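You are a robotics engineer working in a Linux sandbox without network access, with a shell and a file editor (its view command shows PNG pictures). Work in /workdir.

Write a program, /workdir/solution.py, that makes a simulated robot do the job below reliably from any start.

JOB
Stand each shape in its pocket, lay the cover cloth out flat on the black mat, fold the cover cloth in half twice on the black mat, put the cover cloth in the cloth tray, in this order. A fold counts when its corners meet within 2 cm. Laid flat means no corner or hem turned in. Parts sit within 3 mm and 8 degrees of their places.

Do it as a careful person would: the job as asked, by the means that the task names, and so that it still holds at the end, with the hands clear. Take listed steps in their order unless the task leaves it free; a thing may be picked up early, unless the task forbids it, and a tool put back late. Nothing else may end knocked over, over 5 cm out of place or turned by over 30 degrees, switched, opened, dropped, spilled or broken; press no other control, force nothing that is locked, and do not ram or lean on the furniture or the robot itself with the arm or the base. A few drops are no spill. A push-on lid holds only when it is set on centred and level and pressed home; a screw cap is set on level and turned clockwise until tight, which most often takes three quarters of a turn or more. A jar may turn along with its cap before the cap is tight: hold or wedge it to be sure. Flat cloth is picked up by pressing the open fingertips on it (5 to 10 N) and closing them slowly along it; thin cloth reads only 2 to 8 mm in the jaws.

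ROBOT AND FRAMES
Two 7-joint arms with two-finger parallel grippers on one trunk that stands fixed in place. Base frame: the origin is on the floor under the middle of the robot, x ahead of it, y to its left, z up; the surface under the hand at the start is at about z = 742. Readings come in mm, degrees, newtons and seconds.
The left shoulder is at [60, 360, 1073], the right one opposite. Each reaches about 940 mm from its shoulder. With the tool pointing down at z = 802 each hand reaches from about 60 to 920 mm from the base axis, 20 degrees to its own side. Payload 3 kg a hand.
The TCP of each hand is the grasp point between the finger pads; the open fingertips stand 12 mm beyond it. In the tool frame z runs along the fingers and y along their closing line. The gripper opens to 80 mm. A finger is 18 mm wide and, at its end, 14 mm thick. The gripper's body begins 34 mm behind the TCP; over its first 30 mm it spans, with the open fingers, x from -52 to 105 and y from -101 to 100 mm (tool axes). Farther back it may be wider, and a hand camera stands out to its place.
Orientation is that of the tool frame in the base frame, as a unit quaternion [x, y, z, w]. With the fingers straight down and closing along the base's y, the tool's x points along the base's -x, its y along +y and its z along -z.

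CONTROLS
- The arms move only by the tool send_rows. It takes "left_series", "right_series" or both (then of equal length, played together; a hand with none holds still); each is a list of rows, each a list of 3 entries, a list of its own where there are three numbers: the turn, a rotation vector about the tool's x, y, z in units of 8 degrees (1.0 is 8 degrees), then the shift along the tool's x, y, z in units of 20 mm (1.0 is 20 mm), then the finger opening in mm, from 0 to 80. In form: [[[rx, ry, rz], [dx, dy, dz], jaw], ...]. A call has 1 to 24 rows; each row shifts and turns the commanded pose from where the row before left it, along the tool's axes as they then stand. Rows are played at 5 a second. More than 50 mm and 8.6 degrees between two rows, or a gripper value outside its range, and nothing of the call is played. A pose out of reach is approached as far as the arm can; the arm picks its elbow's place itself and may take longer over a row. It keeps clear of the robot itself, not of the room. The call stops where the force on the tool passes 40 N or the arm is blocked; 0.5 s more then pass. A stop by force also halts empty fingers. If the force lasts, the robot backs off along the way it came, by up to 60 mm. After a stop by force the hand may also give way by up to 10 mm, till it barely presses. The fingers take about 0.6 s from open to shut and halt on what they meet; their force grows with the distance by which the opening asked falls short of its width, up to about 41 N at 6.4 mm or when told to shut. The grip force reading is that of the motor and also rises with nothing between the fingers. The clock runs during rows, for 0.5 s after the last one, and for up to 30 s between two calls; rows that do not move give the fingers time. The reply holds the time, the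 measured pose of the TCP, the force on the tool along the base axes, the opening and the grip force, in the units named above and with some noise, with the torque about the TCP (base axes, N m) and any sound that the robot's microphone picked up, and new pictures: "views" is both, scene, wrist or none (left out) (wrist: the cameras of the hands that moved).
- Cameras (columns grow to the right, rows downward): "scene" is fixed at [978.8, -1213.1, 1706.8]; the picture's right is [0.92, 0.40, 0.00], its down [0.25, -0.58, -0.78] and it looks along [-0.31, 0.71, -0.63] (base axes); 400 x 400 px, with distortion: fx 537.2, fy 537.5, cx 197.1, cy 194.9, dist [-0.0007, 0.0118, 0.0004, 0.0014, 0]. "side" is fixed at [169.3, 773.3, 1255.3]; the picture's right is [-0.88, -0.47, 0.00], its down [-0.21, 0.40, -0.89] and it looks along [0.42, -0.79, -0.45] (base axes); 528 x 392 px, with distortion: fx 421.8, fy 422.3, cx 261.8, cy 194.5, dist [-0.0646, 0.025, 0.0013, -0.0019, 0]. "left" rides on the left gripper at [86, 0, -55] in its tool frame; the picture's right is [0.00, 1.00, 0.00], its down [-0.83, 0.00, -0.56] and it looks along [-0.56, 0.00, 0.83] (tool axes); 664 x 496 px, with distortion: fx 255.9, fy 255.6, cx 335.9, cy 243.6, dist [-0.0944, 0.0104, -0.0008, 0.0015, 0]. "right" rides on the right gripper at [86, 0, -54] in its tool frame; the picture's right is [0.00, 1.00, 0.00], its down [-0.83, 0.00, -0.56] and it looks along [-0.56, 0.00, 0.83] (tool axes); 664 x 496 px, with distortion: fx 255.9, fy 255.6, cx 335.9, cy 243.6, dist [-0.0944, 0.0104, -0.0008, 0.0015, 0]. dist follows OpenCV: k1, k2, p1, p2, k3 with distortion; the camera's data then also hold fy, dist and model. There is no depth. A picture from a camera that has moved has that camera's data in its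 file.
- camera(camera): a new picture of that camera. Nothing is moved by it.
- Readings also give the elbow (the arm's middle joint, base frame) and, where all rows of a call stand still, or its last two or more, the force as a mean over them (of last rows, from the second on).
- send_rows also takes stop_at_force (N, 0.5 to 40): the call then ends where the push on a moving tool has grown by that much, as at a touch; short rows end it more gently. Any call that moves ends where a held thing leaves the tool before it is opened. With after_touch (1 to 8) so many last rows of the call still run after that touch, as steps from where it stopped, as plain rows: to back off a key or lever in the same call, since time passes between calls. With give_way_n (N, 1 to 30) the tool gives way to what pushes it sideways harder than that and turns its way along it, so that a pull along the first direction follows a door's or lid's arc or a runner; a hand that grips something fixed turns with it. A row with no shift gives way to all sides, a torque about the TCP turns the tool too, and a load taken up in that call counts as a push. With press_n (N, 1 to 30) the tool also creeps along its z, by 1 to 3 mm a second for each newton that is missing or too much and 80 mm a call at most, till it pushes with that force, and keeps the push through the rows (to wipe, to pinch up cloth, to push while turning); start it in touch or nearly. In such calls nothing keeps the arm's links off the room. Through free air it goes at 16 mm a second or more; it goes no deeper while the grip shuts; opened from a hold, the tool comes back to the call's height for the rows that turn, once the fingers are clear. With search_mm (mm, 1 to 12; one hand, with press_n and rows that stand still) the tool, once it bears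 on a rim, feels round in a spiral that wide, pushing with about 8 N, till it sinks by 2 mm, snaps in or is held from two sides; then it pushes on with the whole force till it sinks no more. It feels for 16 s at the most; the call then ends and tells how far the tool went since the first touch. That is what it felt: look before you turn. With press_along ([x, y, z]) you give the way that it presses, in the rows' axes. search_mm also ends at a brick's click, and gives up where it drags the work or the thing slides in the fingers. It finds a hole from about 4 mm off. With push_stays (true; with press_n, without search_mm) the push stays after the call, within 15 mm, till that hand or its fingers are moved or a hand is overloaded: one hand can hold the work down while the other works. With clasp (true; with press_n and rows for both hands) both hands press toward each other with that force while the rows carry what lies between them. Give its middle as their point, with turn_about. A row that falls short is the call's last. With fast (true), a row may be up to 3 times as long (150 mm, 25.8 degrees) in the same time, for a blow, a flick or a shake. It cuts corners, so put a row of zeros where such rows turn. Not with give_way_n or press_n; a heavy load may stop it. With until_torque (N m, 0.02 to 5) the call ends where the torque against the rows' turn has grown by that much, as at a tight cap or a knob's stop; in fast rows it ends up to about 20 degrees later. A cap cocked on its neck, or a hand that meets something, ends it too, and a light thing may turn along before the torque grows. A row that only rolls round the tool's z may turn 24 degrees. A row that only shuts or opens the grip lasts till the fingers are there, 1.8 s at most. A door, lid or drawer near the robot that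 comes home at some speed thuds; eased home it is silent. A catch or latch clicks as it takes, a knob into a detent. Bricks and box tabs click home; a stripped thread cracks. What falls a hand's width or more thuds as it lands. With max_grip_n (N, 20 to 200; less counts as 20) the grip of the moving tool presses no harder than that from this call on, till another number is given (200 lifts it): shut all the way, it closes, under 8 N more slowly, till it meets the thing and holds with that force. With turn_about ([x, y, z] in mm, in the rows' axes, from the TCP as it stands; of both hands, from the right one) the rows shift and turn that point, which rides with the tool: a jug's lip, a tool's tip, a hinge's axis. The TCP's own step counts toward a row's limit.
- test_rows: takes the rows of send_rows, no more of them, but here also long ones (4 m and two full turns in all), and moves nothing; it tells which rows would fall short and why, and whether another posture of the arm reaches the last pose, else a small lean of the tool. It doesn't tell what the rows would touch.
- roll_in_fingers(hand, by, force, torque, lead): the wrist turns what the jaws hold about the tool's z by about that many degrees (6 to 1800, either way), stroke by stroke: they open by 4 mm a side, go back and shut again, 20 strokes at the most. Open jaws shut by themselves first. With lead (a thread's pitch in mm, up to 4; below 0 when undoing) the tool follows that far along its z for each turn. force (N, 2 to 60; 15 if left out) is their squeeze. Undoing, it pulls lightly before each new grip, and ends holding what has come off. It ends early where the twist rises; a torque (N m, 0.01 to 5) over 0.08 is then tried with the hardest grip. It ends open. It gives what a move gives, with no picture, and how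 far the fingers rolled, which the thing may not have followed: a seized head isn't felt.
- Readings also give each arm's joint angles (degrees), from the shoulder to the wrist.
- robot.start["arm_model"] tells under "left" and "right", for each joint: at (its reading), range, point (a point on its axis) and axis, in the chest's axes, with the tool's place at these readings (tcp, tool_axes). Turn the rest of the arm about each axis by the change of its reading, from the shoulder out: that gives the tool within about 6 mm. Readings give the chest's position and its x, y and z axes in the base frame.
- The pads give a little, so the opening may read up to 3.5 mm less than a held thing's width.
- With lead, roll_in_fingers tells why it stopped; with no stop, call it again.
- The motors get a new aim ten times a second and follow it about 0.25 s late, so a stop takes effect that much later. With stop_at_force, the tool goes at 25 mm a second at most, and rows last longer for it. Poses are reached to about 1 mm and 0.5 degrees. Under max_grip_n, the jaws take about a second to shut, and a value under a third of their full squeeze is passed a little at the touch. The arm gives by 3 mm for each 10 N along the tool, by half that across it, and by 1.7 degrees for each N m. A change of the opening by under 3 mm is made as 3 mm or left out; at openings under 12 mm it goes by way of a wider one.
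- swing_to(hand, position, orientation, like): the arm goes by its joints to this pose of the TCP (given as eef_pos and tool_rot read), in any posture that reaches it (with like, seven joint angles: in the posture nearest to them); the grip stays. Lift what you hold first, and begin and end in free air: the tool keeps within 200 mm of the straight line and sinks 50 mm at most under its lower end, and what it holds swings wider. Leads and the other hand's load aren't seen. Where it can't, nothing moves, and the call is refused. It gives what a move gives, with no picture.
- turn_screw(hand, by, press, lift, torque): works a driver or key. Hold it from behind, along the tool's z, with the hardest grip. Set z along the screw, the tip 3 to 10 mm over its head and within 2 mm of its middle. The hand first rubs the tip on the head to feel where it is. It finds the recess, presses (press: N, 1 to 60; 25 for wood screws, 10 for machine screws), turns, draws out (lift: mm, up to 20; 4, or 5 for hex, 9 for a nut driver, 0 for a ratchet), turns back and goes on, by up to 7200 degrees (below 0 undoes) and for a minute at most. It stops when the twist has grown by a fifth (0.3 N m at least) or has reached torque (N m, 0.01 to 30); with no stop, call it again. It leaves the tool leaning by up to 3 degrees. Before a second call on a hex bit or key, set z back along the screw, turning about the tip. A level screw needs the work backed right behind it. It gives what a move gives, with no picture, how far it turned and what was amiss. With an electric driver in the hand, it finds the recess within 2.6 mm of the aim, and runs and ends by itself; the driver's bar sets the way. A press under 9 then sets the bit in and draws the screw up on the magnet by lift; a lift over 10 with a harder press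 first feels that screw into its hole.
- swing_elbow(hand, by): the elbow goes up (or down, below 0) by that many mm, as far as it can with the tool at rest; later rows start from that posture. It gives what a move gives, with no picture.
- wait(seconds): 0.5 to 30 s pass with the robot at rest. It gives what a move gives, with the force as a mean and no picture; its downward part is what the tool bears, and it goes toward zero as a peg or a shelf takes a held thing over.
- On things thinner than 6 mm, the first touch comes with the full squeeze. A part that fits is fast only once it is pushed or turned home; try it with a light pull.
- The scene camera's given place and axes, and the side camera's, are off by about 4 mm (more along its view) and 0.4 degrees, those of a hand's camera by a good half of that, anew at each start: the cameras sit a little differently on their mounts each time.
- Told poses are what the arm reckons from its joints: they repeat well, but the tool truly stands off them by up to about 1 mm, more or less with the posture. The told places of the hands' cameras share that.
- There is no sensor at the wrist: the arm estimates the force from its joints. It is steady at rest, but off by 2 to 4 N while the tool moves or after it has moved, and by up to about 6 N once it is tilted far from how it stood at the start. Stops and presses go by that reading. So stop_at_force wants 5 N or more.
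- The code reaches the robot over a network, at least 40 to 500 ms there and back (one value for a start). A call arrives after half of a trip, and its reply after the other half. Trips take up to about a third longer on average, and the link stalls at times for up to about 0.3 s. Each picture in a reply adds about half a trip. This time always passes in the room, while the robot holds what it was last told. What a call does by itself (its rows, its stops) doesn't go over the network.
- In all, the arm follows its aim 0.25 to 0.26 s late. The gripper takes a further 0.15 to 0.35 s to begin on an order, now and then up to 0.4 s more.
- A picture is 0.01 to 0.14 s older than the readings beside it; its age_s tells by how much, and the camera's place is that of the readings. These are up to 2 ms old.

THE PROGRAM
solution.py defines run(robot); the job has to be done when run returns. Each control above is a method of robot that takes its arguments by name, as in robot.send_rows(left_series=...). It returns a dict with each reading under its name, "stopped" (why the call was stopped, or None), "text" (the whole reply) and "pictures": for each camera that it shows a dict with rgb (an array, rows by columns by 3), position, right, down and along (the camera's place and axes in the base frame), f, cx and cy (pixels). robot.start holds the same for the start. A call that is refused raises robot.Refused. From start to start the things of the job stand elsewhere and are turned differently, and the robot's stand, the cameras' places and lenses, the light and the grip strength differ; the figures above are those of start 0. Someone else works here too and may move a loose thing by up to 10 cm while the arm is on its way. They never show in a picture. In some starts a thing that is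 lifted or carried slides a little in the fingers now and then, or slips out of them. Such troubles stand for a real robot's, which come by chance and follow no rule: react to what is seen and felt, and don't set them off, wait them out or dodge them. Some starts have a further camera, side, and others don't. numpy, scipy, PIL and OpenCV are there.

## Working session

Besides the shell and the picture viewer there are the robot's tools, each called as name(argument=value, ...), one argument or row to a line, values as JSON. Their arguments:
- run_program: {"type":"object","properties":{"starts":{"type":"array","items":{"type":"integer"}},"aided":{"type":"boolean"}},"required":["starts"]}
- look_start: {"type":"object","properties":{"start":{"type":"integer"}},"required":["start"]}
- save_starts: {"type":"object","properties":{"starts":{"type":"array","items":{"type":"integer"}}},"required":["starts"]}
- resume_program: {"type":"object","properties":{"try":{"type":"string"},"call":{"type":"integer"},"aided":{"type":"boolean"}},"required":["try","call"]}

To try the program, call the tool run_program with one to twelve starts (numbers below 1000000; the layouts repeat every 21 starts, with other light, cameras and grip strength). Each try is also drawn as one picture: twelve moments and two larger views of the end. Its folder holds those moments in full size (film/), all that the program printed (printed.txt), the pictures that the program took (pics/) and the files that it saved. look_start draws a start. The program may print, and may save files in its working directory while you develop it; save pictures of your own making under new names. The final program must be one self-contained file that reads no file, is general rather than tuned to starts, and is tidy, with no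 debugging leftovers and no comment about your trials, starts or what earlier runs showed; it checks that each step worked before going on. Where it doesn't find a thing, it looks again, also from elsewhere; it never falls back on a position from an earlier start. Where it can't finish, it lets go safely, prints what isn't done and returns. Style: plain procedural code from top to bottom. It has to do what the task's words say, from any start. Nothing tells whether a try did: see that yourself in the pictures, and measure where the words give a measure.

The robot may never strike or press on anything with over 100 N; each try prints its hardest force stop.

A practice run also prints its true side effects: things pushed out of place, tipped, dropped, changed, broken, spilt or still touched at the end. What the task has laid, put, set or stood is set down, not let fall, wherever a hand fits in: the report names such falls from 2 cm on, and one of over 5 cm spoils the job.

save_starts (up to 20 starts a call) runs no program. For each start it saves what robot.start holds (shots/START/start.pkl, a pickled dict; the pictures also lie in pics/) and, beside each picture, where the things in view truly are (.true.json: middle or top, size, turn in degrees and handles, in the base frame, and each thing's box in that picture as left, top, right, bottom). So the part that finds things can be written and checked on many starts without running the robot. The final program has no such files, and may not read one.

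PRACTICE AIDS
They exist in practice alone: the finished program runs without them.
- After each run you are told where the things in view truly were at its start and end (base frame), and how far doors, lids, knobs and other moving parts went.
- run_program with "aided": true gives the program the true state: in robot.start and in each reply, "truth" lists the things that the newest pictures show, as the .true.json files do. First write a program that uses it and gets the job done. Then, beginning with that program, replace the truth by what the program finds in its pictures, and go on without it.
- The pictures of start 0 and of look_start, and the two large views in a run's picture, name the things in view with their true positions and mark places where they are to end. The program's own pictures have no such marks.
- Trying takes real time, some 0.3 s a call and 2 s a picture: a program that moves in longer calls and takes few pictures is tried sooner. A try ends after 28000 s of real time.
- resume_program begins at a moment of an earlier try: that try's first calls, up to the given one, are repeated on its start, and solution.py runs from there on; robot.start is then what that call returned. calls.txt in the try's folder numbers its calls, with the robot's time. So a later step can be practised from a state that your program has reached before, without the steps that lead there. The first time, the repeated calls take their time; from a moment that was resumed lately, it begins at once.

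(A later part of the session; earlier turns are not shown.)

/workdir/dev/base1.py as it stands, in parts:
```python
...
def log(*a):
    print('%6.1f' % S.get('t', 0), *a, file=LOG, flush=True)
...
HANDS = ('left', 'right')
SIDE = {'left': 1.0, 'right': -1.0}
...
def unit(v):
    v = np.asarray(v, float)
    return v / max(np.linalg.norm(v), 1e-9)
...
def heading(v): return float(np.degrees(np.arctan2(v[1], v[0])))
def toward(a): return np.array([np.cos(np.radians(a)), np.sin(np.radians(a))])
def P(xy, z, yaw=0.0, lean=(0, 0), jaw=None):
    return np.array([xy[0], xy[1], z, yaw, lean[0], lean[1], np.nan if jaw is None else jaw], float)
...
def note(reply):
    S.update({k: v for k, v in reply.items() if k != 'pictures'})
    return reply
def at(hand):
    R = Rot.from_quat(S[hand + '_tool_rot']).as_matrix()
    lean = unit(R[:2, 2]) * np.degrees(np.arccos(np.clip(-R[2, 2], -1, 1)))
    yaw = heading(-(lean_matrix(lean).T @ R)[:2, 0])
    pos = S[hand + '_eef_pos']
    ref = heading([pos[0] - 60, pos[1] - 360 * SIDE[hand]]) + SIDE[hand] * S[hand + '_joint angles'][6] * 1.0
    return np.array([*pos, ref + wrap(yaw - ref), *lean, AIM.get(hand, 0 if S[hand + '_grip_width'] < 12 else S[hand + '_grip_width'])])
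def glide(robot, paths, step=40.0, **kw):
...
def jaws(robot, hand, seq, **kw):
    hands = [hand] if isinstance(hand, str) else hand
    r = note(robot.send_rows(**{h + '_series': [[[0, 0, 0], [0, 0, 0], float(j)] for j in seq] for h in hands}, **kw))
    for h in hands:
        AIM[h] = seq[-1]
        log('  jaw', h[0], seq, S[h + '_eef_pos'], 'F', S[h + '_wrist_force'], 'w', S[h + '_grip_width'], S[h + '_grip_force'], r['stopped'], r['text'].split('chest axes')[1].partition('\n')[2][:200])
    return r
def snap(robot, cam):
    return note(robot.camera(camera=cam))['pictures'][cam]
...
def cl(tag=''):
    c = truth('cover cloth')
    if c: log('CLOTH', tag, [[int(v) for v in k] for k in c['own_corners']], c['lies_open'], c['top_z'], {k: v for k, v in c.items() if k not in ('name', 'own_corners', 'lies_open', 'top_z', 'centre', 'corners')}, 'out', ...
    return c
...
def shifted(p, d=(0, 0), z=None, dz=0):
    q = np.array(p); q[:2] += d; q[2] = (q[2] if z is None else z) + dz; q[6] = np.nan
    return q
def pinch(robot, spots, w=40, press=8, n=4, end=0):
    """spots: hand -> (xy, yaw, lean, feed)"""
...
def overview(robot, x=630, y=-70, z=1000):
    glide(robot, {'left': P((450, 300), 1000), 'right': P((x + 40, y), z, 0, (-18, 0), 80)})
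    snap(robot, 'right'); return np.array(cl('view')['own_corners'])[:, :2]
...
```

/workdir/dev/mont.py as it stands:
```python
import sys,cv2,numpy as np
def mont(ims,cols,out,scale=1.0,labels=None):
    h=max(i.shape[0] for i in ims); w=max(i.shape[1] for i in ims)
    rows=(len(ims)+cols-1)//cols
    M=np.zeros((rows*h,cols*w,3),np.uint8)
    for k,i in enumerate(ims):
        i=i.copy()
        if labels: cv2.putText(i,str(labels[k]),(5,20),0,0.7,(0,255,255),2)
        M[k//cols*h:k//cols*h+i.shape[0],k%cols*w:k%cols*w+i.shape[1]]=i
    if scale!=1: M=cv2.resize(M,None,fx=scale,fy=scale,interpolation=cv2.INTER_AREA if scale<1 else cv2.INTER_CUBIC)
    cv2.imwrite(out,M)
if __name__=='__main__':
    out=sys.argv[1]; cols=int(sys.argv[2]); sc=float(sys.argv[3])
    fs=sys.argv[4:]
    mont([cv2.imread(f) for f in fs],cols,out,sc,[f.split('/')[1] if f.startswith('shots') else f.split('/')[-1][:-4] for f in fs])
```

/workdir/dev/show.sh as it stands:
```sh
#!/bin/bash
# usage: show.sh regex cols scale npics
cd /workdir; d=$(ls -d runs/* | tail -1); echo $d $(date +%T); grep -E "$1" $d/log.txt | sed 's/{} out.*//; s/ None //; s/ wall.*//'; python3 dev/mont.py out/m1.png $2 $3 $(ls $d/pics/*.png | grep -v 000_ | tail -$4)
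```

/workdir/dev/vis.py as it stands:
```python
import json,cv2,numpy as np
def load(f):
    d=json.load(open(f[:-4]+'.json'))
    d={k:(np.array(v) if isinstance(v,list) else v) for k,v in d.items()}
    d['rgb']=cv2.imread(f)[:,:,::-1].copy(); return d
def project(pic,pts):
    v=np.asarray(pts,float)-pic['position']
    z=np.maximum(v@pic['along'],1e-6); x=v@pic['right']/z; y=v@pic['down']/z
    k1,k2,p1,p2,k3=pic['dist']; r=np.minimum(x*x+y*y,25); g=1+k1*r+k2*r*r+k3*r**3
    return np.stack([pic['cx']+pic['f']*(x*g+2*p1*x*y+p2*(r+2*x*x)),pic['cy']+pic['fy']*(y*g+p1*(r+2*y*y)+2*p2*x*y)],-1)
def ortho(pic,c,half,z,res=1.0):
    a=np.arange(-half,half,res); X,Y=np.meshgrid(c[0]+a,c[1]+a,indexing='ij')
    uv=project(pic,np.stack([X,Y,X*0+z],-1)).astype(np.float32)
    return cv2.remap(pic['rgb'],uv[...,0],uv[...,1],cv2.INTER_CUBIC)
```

View /workdir/out/m1.png

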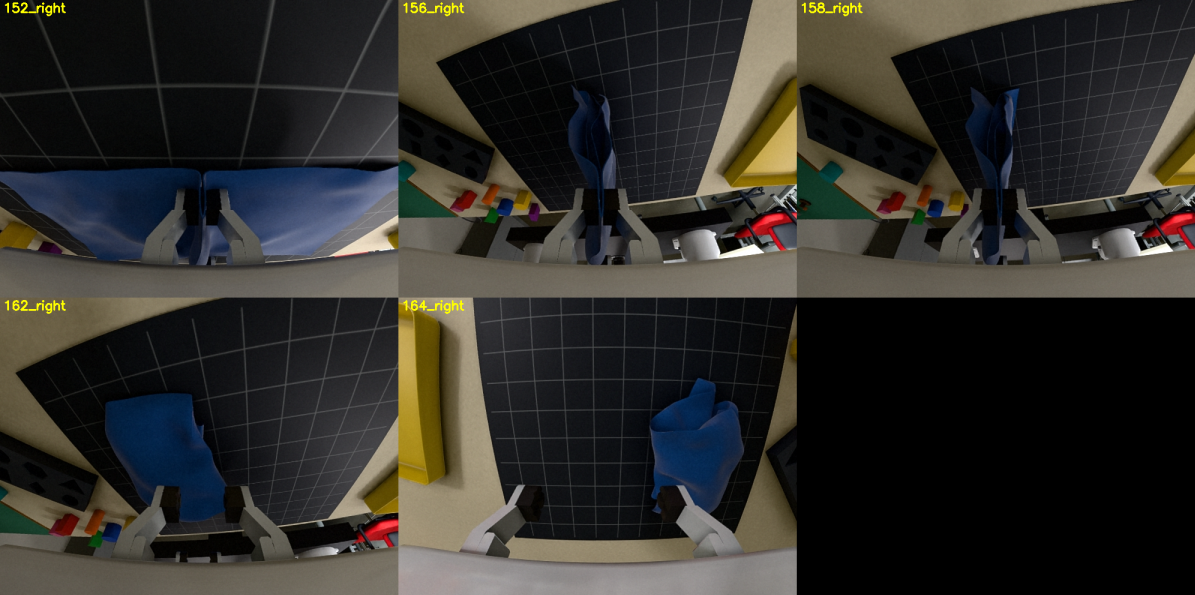

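```bash
cd /workdir && cat > dev/e15.py <<'E'
def fold1(robot, K, mat, off):
    a = (K[0] + K[3]) / 2; b = (K[1] + K[2]) / 2; u = unit(b - a); h = heading(u)
    a = a + off * toward(h + 90); b = b + off * toward(h + 90)
    glide(robot, {'left': P(a, 900, h), 'right': P(b, 900, h + 180)})
    pinch(robot, {'left': (a + 10 * u, h, (0, 0), (0, 0)), 'right': (b - 10 * u, h + 180, (0, 0), (0, 0))})
    gap = np.linalg.norm(at('left')[:2] - at('right')[:2]) + 2
    def both(x, z, lean=0): return {k: P((x, mat[1] + SIDE[k] * gap / 2), z, -90 * SIDE[k], (lean, 0)) for k in HANDS}
    def go(ws, **kw): glide(robot, {k: [both(*w)[k] for w in ws] for k in HANDS}, **kw)
    xe = mat[0] - 160
    go([(mat[0], 850), (xe + 150, 942)], step=20)
    note(robot.wait(seconds=1.5))
    go([(xe + 298, 942), (xe + 125, 860), (xe, 766)], step=49.5)
    jaws(robot, HANDS, [30])
    glide(robot, {k: [shifted(at(k), (-35, 0), dz=6), shifted(at(k), (-45, 0), z=900)] for k in HANDS}, step=20)
def fold2(robot, K, w):
    hem = (K[0] + K[1]) / 2; y = K[:, 1].mean()
    LL, LR = (18, 0), (-12, 0)
    glide(robot, {'right': P((660, y), 900, 180, LR)})
    snap(robot, 'right')
    glide(robot, {'left': P((450, y), 900, 0, LL)})
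    pinch(robot, {'left': ((hem[0] - 178, y), 0, LL, (0, 0)), 'right': ((hem[0] - 7, y), 180, LR, (0, 0))}, w=w, n=4)
    snap(robot, 'right'); cl('pinched')
    gap = at('right')[0] - at('left')[0]
    def both(y, z): return {'left': P((460, y), z, 0, LL), 'right': P((460 + gap, y), z, 180, LR)}
    def go(ws, **kw): glide(robot, {k: [both(*w)[k] for w in ws] for k in HANDS}, **kw)
    ye = -220
    go([(y, 850), (ye + 150, 962 - w / 2)], step=20)
    note(robot.wait(seconds=1.5))
    snap(robot, 'right'); cl('hang')
    go([(ye + 298, 962 - w / 2), (ye + 125, 860), (ye, 767)], step=49.5)
    snap(robot, 'right'); cl('down')
    jaws(robot, HANDS, [30])
    glide(robot, {k: [shifted(at(k), (0, -38), dz=8), shifted(at(k), (0, -45), z=850)] for k in HANDS}, step=20)
    snap(robot, 'right')
def run(robot):
    note(robot.start)
    K = np.array(cl('start')['own_corners'])[:, :2].astype(float)
    K[1] = K[0] + K[2] - K[3]
    fold1(robot, K, (630, -70), 6)
    snap(robot, 'scene')
    K = np.array(cl('once')['own_corners'])[:, :2].astype(float)
    fold2(robot, K, 44)
    overview(robot, 560, -120, 880)
E
cat dev/base1.py dev/e15.py > solution.py
```

```text
(no output)
```

resume_program(
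  try="010_start5",
  call=94,
  aided=true,
)

```text
start 5: the program ran to its end; ended at 224 s after 29 calls; force stops 0; side effects: none; picture: runs/027_start5/film.png
truly, at the start (base frame, mm): shape board middle [726.0, 286.0, 750.0], turned -138.0 degrees; square prism middle [538.0, 350.0, 762.0], turned 6.0 degrees; thick cylinder middle [480.0, 256.0, 758.0], turned -84.0 degrees; hexagonal prism middle [514.0, 175.0, 761.0], turned 121.0 degrees; triangular prism middle [444.0, 339.0, 760.0], turned -114.0 degrees; thin cylinder middle [558.0, 244.0, 765.0], turned 81.0 degrees; flat slab middle [442.0, 179.0, 758.0], turned -108.0 degrees; diamond prism middle [512.0, 408.0, 760.0], turned -23.0 degrees; oval prism middle [674.0, 461.0, 759.0], turned -97.0 degrees; cover cloth middle [652.0, -38.0, 763.0], its own corners [[544.0, 43.0, 750.0], [596.0, -104.0, 743.0], [652.0, -55.0, 793.0], [719.0, 68.0, 743.0]], 28% lying open; black mat top [630.0, -70.0, 742.0], turned -90.0 degrees; cloth tray top [572.0, -492.0, 744.0], turned -102.0 degrees; cloth tray middle [572.0, -492.0, 757.0], turned -102.0 degrees
truly, at the end (base frame, mm): shape board middle [726.0, 286.0, 750.0], turned -138.0 degrees; square prism middle [538.0, 350.0, 762.0], turned 6.0 degrees; thick cylinder middle [480.0, 256.0, 758.0], turned -84.0 degrees; hexagonal prism middle [514.0, 175.0, 761.0], turned 121.0 degrees; triangular prism middle [444.0, 339.0, 760.0], turned -114.0 degrees; thin cylinder middle [558.0, 244.0, 765.0], turned 81.0 degrees; flat slab middle [442.0, 179.0, 758.0], turned -108.0 degrees; diamond prism middle [512.0, 408.0, 760.0], turned -23.0 degrees; oval prism middle [674.0, 461.0, 759.0], turned -97.0 degrees; cover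 cloth middle [546.0, -145.0, 747.0], its own corners [[657.0, -63.0, 744.0], [614.0, -44.0, 743.0], [629.0, -72.0, 745.0], [632.0, -51.0, 747.0]], 27% lying open; black mat top [630.0, -70.0, 742.0], turned -90.0 degrees; cloth tray top [572.0, -492.0, 744.0], turned -102.0 degrees; cloth tray middle [572.0, -492.0, 757.0], turned -102.0 degrees
```

```bash
cd /workdir && dev/show.sh "CLOTH|jaw|stopp|767" 3 0.6 6; tail -1 runs/027*/calls.txt
```

```text
runs/027_start5 10:40:30
 155.3 CLOTH start [[425, 93, 743], [450, -268, 765], [817, -259, 743], [798, 116, 743]] 0.99 765.0 
 163.5   jaw l [40, 40, 40, 40, 40, 40] [618.9, 93.1, 755.0] F [-0.3, 0.8, 7.8] w 40.0 0.1
 163.5   jaw r [40, 40, 40, 40, 40, 40] [637.2, -260.3, 756.1] F [-0.6, -0.3, 7.6] w 40.0 0.0
 177.4   jaw l [0] [619.3, 91.9, 755.1] F [-0.1, -0.7, 7.0] w 2.0 6.9
 177.4   jaw r [0] [637.2, -259.4, 756.3] F [-0.5, 1.4, 9.0] w 1.4 41.1
 187.1   jaw l [30] [469.4, 108.5, 765.7] F [1.4, -0.5, 1.1] w 29.9 0.0
 187.1   jaw r [30] [469.1, -246.1, 766.8] F [1.7, -1.8, 2.7] w 30.4 0.0
 189.6 CLOTH once [[653, 118, 744], [632, -255, 743], [636, -247, 743], [624, 126, 747]] 0.51 762.0 
 200.0   jaw l [44, 44, 44, 44, 44, 44] [466.4, -64.7, 757.1] F [-2.1, -1.3, 8.5] w 43.7 0.1
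 200.0   jaw r [44, 44, 44, 44, 44, 44] [635.2, -64.2, 757.6] F [0.5, -1.6, 7.2] w 44.5 0.0
 205.3   jaw l [0] [467.6, -64.6, 757.1] F [0.6, -0.4, 7.9] w 1.6 40.8
 205.3   jaw r [0] [634.8, -63.2, 757.7] F [-1.5, -2.1, 10.4] w 2.0 41.2
 205.3 CLOTH pinched [[664, 88, 743], [639, -232, 743], [641, -225, 743], [635, 101, 745]] 0.45 770.0 
 210.2 CLOTH hang [[655, -53, 769], [617, -94, 743], [620, -86, 760], [628, -38, 762]] 0.08 944.0 
 214.2   mv l [460, -220, 767, 0, 18, 0, 0] err [0.6, 1.2, 0.4, 0.1] F [0.3, 0.5, 0.3] w 1.6 40.8
 214.2   mv r [627, -220, 767, 180, -12, 0, 0] err [-0.7, 1.6, -1.1, -0.3] F [-1.2, -2.3, 3.4] w 2.0 41.1
 214.2 CLOTH down [[660, -67, 743], [615, -45, 743], [630, -74, 744], [632, -53, 745]] 0.25 775.0 
 216.3   jaw l [30] [460.6, -218.8, 767.3] F [0.1, 0.3, -0.1] w 29.7 0.1
 216.3   jaw r [30] [625.8, -219.6, 766.1] F [-0.4, -2.0, 2.5] w 30.1 0.0
 223.8 CLOTH view [[657, -63, 744], [614, -44, 743], [629, -72, 745], [632, -51, 747]] 0.27 771.0 
123 224.0 s camera
```

View /workdir/out/m1.png

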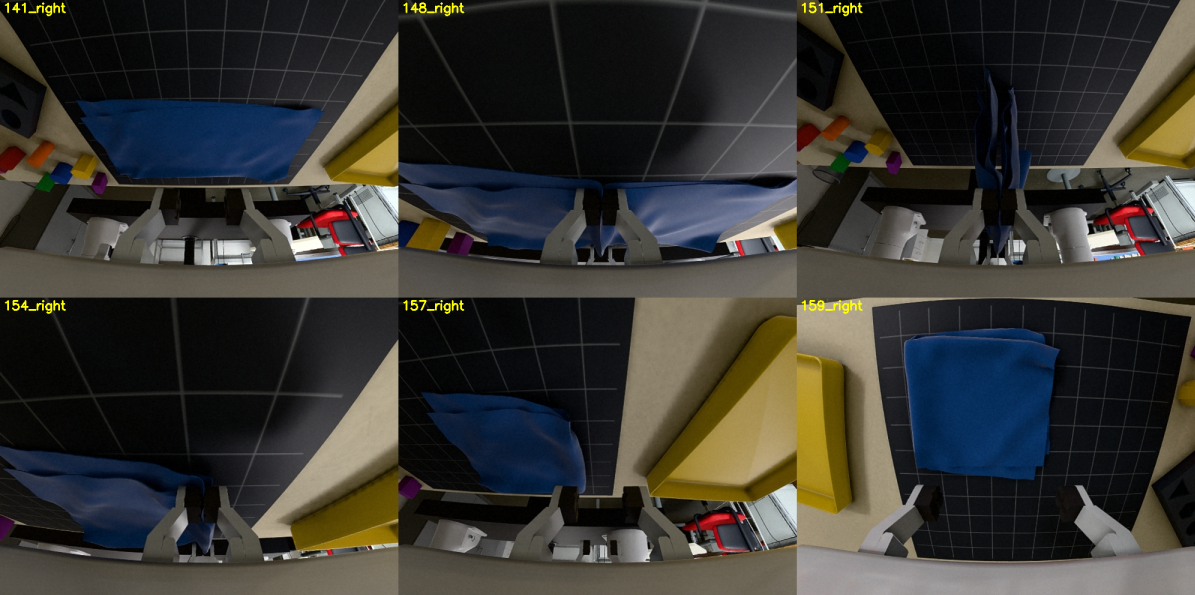

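```bash
cd /workdir && python3 - <<'E'
s=open('dev/e15.py').read()
s=s.replace("LL, LR = (18, 0), (-12, 0)","LL, LR = (20, 0), (-2, 0)").replace("hem[0] - 178","hem[0] - 168").replace("hem[0] - 7,","hem[0] - 14,")
a=s.index("def run(")
s=s[:a]+'''def run(robot):
    note(robot.start)
    K = np.array(cl('once')['own_corners'])[:, :2].astype(float)
    fold2(robot, K, 55)
    overview(robot, 560, -120, 880)
'''
open('dev/e16.py','w').write(s)
E
cat dev/base1.py dev/e16.py > solution.py
```

```text
(no output)
```

resume_program(
  try="025_start5",
  call=108,
  aided=true,
)

```text
start 5: the program ran to its end; ended at 231 s after 20 calls; force stops 0; side effects: none; picture: runs/028_start5/film.png
truly, at the start (base frame, mm): shape board middle [726.0, 286.0, 750.0], turned -138.0 degrees; square prism middle [538.0, 350.0, 762.0], turned 6.0 degrees; thick cylinder middle [480.0, 256.0, 758.0], turned -84.0 degrees; hexagonal prism middle [514.0, 175.0, 761.0], turned 121.0 degrees; triangular prism middle [444.0, 339.0, 760.0], turned -114.0 degrees; thin cylinder middle [558.0, 244.0, 765.0], turned 81.0 degrees; flat slab middle [442.0, 179.0, 758.0], turned -108.0 degrees; diamond prism middle [512.0, 408.0, 760.0], turned -23.0 degrees; oval prism middle [674.0, 461.0, 759.0], turned -97.0 degrees; cover cloth middle [652.0, -38.0, 763.0], its own corners [[544.0, 43.0, 750.0], [596.0, -104.0, 743.0], [652.0, -55.0, 793.0], [719.0, 68.0, 743.0]], 28% lying open; black mat top [630.0, -70.0, 742.0], turned -90.0 degrees; cloth tray top [572.0, -492.0, 744.0], turned -102.0 degrees; cloth tray middle [572.0, -492.0, 757.0], turned -102.0 degrees
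truly, at the end (base frame, mm): shape board middle [726.0, 286.0, 750.0], turned -138.0 degrees; square prism middle [538.0, 350.0, 762.0], turned 6.0 degrees; thick cylinder middle [480.0, 256.0, 758.0], turned -84.0 degrees; hexagonal prism middle [514.0, 175.0, 761.0], turned 121.0 degrees; triangular prism middle [444.0, 339.0, 760.0], turned -114.0 degrees; thin cylinder middle [558.0, 244.0, 765.0], turned 81.0 degrees; flat slab middle [442.0, 179.0, 758.0], turned -108.0 degrees; diamond prism middle [512.0, 408.0, 760.0], turned -23.0 degrees; oval prism middle [674.0, 461.0, 759.0], turned -97.0 degrees; cover cloth middle [542.0, -142.0, 745.0], its own corners [[635.0, -51.0, 746.0], [629.0, -58.0, 743.0], [634.0, -64.0, 743.0], [633.0, -49.0, 747.0]], 27% lying open; black mat top [630.0, -70.0, 742.0], turned -90.0 degrees; cloth tray top [572.0, -492.0, 744.0], turned -102.0 degrees; cloth tray middle [572.0, -492.0, 757.0], turned -102.0 degrees
```

```bash
cd /workdir && dev/show.sh "CLOTH|jaw|stopp|767" 3 0.6 6; tail -1 runs/028*/calls.txt
```

```text
runs/028_start5 10:44:23
 182.4 CLOTH once [[634, 120, 744], [635, -254, 743], [638, -257, 743], [640, 117, 745]] 0.5 758.0 
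 194.9   jaw l [55, 55, 55, 55, 55, 55] [469.1, -69.5, 758.6] F [-1.3, 0.2, 8.6] w 55.1 0.0
 194.9   jaw r [55, 55, 55, 55, 55, 55] [620.4, -68.4, 756.9] F [-1.5, -1.9, 6.6] w 55.1 0.0
 212.7   jaw l [0] [469.9, -69.3, 758.7] F [0.9, -0.2, 6.6] w 4.1 4.5
 212.7   jaw r [0] [620.7, -68.5, 757.2] F [0.2, -1.0, 7.9] w 4.3 3.3
 212.7 CLOTH pinched [[635, 102, 745], [637, -238, 743], [639, -239, 743], [639, 98, 745]] 0.46 763.0 
 217.6 CLOTH hang [[630, -52, 747], [625, -62, 749], [625, -72, 748], [627, -44, 749]] 0.05 933.0 
 220.9   mv l [460, -220, 767, 0, 20, 0, 0] err [-0.4, 0.5, 1.7, -0.1] F [-0.1, -0.7, -0.1] w 4.1 5.4
 220.9   mv r [611, -220, 767, 180, -2, 0, 0] err [1.1, 1.1, 1.5, 0.0] F [-0.5, 0.6, 3.9] w 3.1 40.6
 220.9 CLOTH down [[635, -51, 746], [629, -58, 743], [634, -64, 743], [632, -49, 747]] 0.25 771.0 
 222.3   jaw l [30] [459.3, -219.9, 768.2] F [-0.3, -0.6, -0.3] w 30.1 0.0
 222.3   jaw r [30] [611.9, -219.1, 768.0] F [0.0, -1.0, 1.1] w 30.1 0.0
 230.7 CLOTH view [[635, -51, 746], [629, -58, 743], [634, -64, 743], [633, -49, 747]] 0.27 758.0 
128 230.8 s camera
```

View /workdir/out/m1.png

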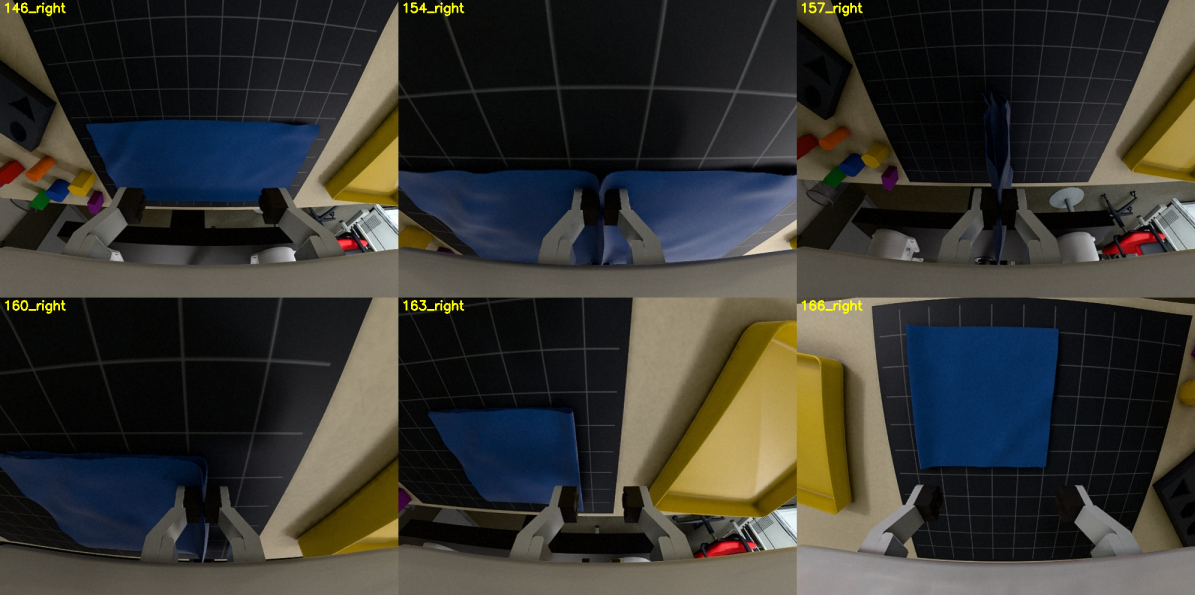

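```bash
cd /workdir && cat > dev/e17.py <<'E'
def run(robot):
    note(robot.start)
    c = cl('twice'); O = np.array(c['corners'])[:, :2]
    sp = O[np.argsort(O[:, 1])[:2]].mean(0); log('CLOTH spine', sp)
    tray = np.array([572, -492]); u = toward(-102)
    glide(robot, {'right': P(sp, 880, 0), 'left': P((560, 120), 860, -90, (0, -15), 80)})
    pinch(robot, {'right': (sp + [0, 17], 0, (0, 3), (0, 15))}, w=44, n=3)
    snap(robot, 'right'); cl('pinched')
    glide(robot, {'right': shifted(at('right'), z=805)}, step=20)
    snap(robot, 'right'); snap(robot, 'left'); cl('low')
    glide(robot, {'right': [shifted(at('right'), (20, 20), z=900), P(tray - 220 * u, 925, -12)]}, step=20)
    note(robot.wait(seconds=1.0))
    snap(robot, 'right'); snap(robot, 'left'); cl('hang')
    glide(robot, {'right': [P(tray - 160 * u, 900, -12), P(tray - 90 * u, 895, -12), P(tray - 20 * u, 830, -12)]}, step=20)
    snap(robot, 'right'); cl('mid')
    glide(robot, {'right': [P(tray + 30 * u, 775, -12), P(tray + 55 * u, 768, -12)]}, step=20)
    snap(robot, 'right'); cl('down')
    jaws(robot, 'right', [40])
    glide(robot, {'right': [shifted(at('right'), 25 * u, dz=8), shifted(at('right'), 25 * u, z=850), P(tray + [40, 0], 880, 0, (-18, 0), 80)]}, step=20)
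    snap(robot, 'right'); cl('end')
E
cat dev/base1.py dev/e17.py > solution.py
```

```text
(no output)
```

resume_program(
  try="028_start5",
  call=128,
  aided=true,
)

```text
start 5: the program ran to its end; ended at 263 s after 20 calls; force stops 0; side effects: none; picture: runs/029_start5/film.png
truly, at the start (base frame, mm): shape board middle [726.0, 286.0, 750.0], turned -138.0 degrees; square prism middle [538.0, 350.0, 762.0], turned 6.0 degrees; thick cylinder middle [480.0, 256.0, 758.0], turned -84.0 degrees; hexagonal prism middle [514.0, 175.0, 761.0], turned 121.0 degrees; triangular prism middle [444.0, 339.0, 760.0], turned -114.0 degrees; thin cylinder middle [558.0, 244.0, 765.0], turned 81.0 degrees; flat slab middle [442.0, 179.0, 758.0], turned -108.0 degrees; diamond prism middle [512.0, 408.0, 760.0], turned -23.0 degrees; oval prism middle [674.0, 461.0, 759.0], turned -97.0 degrees; cover cloth middle [652.0, -38.0, 763.0], its own corners [[544.0, 43.0, 750.0], [596.0, -104.0, 743.0], [652.0, -55.0, 793.0], [719.0, 68.0, 743.0]], 28% lying open; black mat top [630.0, -70.0, 742.0], turned -90.0 degrees; cloth tray top [572.0, -492.0, 744.0], turned -102.0 degrees; cloth tray middle [572.0, -492.0, 757.0], turned -102.0 degrees
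truly, at the end (base frame, mm): shape board middle [726.0, 286.0, 750.0], turned -138.0 degrees; square prism middle [538.0, 350.0, 762.0], turned 6.0 degrees; thick cylinder middle [480.0, 256.0, 758.0], turned -84.0 degrees; hexagonal prism middle [514.0, 175.0, 761.0], turned 121.0 degrees; triangular prism middle [444.0, 339.0, 760.0], turned -114.0 degrees; thin cylinder middle [558.0, 244.0, 765.0], turned 81.0 degrees; flat slab middle [442.0, 179.0, 758.0], turned -108.0 degrees; diamond prism middle [512.0, 408.0, 760.0], turned -23.0 degrees; oval prism middle [674.0, 461.0, 759.0], turned -97.0 degrees; cover cloth middle [580.0, -482.0, 747.0], its own corners [[684.0, -404.0, 751.0], [678.0, -406.0, 748.0], [683.0, -410.0, 747.0], [686.0, -424.0, 752.0]], 26% lying open; black mat top [630.0, -70.0, 742.0], turned -90.0 degrees; cloth tray top [572.0, -492.0, 744.0], turned -102.0 degrees; cloth tray middle [572.0, -492.0, 757.0], turned -102.0 degrees
```

```bash
cd /workdir && dev/show.sh "CLOTH|jaw|stopp|768" 4 0.6 8
```

```text
runs/029_start5 10:51:22
 230.8 CLOTH twice [[635, -51, 746], [629, -58, 743], [634, -64, 743], [633, -49, 747]] 0.27 758.0 
 230.8 CLOTH spine [ 538.5 -233.5]
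 238.1   jaw r [44, 44, 44, 44, 44, 44] [538.3, -216.6, 756.2] F [-0.1, -0.9, 7.5] w 44.1 0.6
 245.0   jaw r [0] [538.9, -201.7, 756.6] F [1.1, -2.6, 6.9] w 5.8 8.3
 245.0 CLOTH pinched [[627, -41, 747], [623, -48, 744], [628, -54, 744], [624, -43, 748]] 0.23 773.0 
 246.9 CLOTH low [[628, -49, 747], [623, -55, 744], [628, -61, 744], [626, -55, 749]] 0.21 814.0 
 252.6 CLOTH hang [[704, -270, 743], [697, -278, 743], [702, -283, 747], [698, -285, 762]] 0.07 932.0 
 256.2 CLOTH mid [[689, -347, 744], [682, -353, 742], [687, -355, 746], [692, -362, 766]] 0.2 837.0 
 258.2   mv r [561, -546, 768, -12, 0, 0, 0] err [-0.3, -0.2, 0.7, -0.2] F [-0.9, -0.5, 3.8] w 2.7 41.1
 258.2 CLOTH down [[684, -404, 751], [678, -406, 747], [683, -410, 747], [686, -425, 751]] 0.24 783.0 
 259.8   jaw r [40] [560.2, -545.8, 768.1] F [-0.4, -1.5, 2.3] w 39.8 0.1
 262.9 CLOTH end [[684, -404, 751], [678, -406, 748], [683, -410, 747], [686, -424, 752]] 0.26 763.0 
```

View /workdir/out/m1.png

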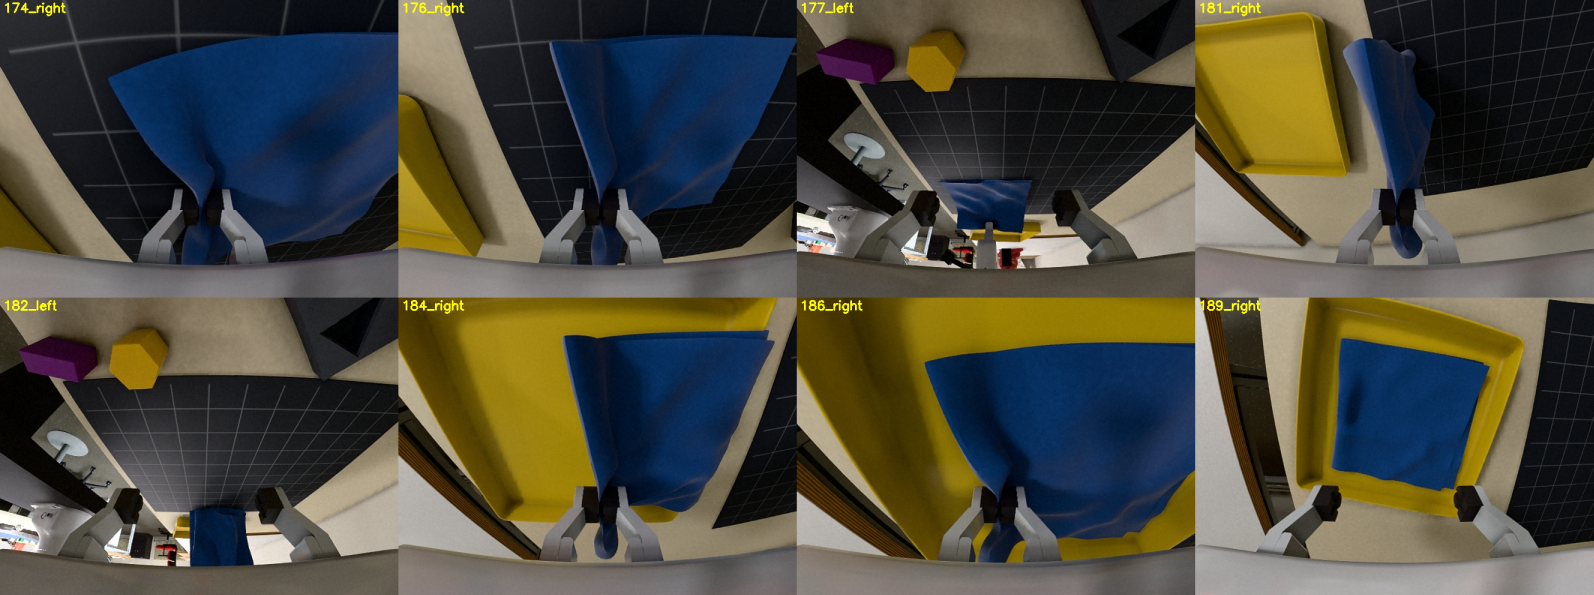

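```bash
cd /workdir && cat > dev/colstat.py <<'E'
import json,glob,sys,numpy as np,cv2,collections
sys.path.insert(0,'dev')
from vis import *
A=collections.defaultdict(list); I=[]
for s in range(40):
  for cam in ('left','right'):
    f=f'shots/{s}/pics/000_{cam}.png'; p=load(f); T=json.load(open(f[:-4]+'.true.json'))['things']
    I.append([p['f'],p['fy'],p['cx'],p['cy'],*p['dist'],*p['rgb'].shape[:2]])
    im=cv2.GaussianBlur(p['rgb'].astype(np.float32),(0,0),1)
    white=im[455:485,200:460].reshape(-1,3).mean(0)
    A['white'].append([*cv2.cvtColor(white[None,None],cv2.COLOR_RGB2HSV)[0,0],0,0,0])
    hsv=cv2.cvtColor(im,cv2.COLOR_RGB2HSV); hb=cv2.cvtColor(im/white*150,cv2.COLOR_RGB2HSV)
    for t in T:
        if 'foot_top_z' in t and 'tray' not in t['name']: q=[*t['centre'][:2],t['foot_top_z'][1]]
        elif 'cloth' in t['name']: q=t.get('centre') or t['top']
        else:
            q=np.array(t['top'])+[-150,240*(1 if cam=='left' else -1),0]; t['name']='table'
        u,v=np.round(project(p,q)).astype(int)
        if 5<u<660 and 5<v<300: A[t['name']].append([*hsv[v,u],*hb[v,u]])
np.set_printoptions(precision=2,suppress=True,linewidth=200)
print(np.min(I,0),np.max(I,0))
for k,v in A.items():
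    v=np.array(v)
    if 'square' in k: v[:,[0,3]]=(v[:,[0,3]]+180)%360-180
    print(k.ljust(18),len(v),' | '.join(' '.join('%.2f'%x if i%3==1 else '%d'%x for x in np.percentile(v[:,i],[3,50,97])) for i in range(6)))
E
python3 dev/colstat.py; python3 - <<'E'
import sys; sys.path.insert(0,'/workdir/dev')
from vis import *
ims=[]
for n in ('002','004','007'):
    p=load(f'/workdir/runs/003_start2/pics/{n}_left.png')
    a=np.radians(104); U,V=np.meshgrid(np.arange(-135,135,.2),np.arange(70,-70,-.2))
    uv=project(p,np.stack([736+U*np.cos(a)-V*np.sin(a),241+U*np.sin(a)+V*np.cos(a),U*0+760],-1)).astype(np.float32)
    ims.append(np.clip(cv2.remap(p['rgb'],uv[...,0],uv[...,1],cv2.INTER_CUBIC)*3.0,0,255).astype(np.uint8)[:,:,::-1])
cv2.imwrite('/workdir/out/m1.png',ims[1])
E
```

```text
[255.9  255.6  335.9  243.6   -0.09   0.01  -0.     0.     0.   496.   664.  ] [255.9  255.6  335.9  243.6   -0.09   0.01  -0.     0.     0.   496.   664.  ]
white              80 21 36 174 | 0.02 0.13 0.21 | 101 140 186 | 0 0 0 | 0.00 0.00 0.00 | 0 0 0
shape board        60 15 57 221 | 0.03 0.15 0.36 | 17 36 59 | 45 149 224 | 0.02 0.09 0.24 | 22 37 51
square prism       52 4 6 7 | 0.94 0.98 0.99 | 100 126 165 | 4 6 8 | 0.93 0.97 0.99 | 111 133 178
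thick cylinder     57 216 218 221 | 0.81 0.90 0.96 | 80 102 136 | 218 220 222 | 0.85 0.92 0.96 | 101 121 170
hexagonal prism    61 42 44 47 | 0.96 0.99 1.00 | 135 165 219 | 46 47 48 | 0.96 0.99 1.00 | 143 173 227
triangular prism   41 117 123 132 | 0.83 0.93 0.97 | 63 82 108 | 118 125 132 | 0.84 0.93 0.97 | 75 92 122
thin cylinder      54 21 23 24 | 0.94 0.99 1.00 | 133 163 217 | 23 24 25 | 0.93 0.99 1.00 | 139 173 218
flat slab          60 295 307 318 | 0.65 0.83 0.90 | 66 81 109 | 293 297 310 | 0.66 0.82 0.90 | 75 86 129
diamond prism      49 338 347 351 | 0.48 0.55 0.65 | 115 154 204 | 335 339 342 | 0.47 0.52 0.63 | 129 166 214
oval prism         46 171 174 178 | 0.88 0.94 0.97 | 70 97 127 | 178 180 182 | 0.89 0.94 0.97 | 82 109 145
cover cloth        78 211 216 227 | 0.39 0.80 0.97 | 19 50 105 | 213 219 226 | 0.49 0.82 0.98 | 22 62 116
table              70 33 41 301 | 0.21 0.31 0.70 | 82 152 212 | 41 46 291 | 0.13 0.21 0.70 | 114 166 211
cloth tray         65 45 47 50 | 0.78 0.88 0.93 | 141 181 226 | 49 50 51 | 0.74 0.86 0.91 | 164 188 229
```

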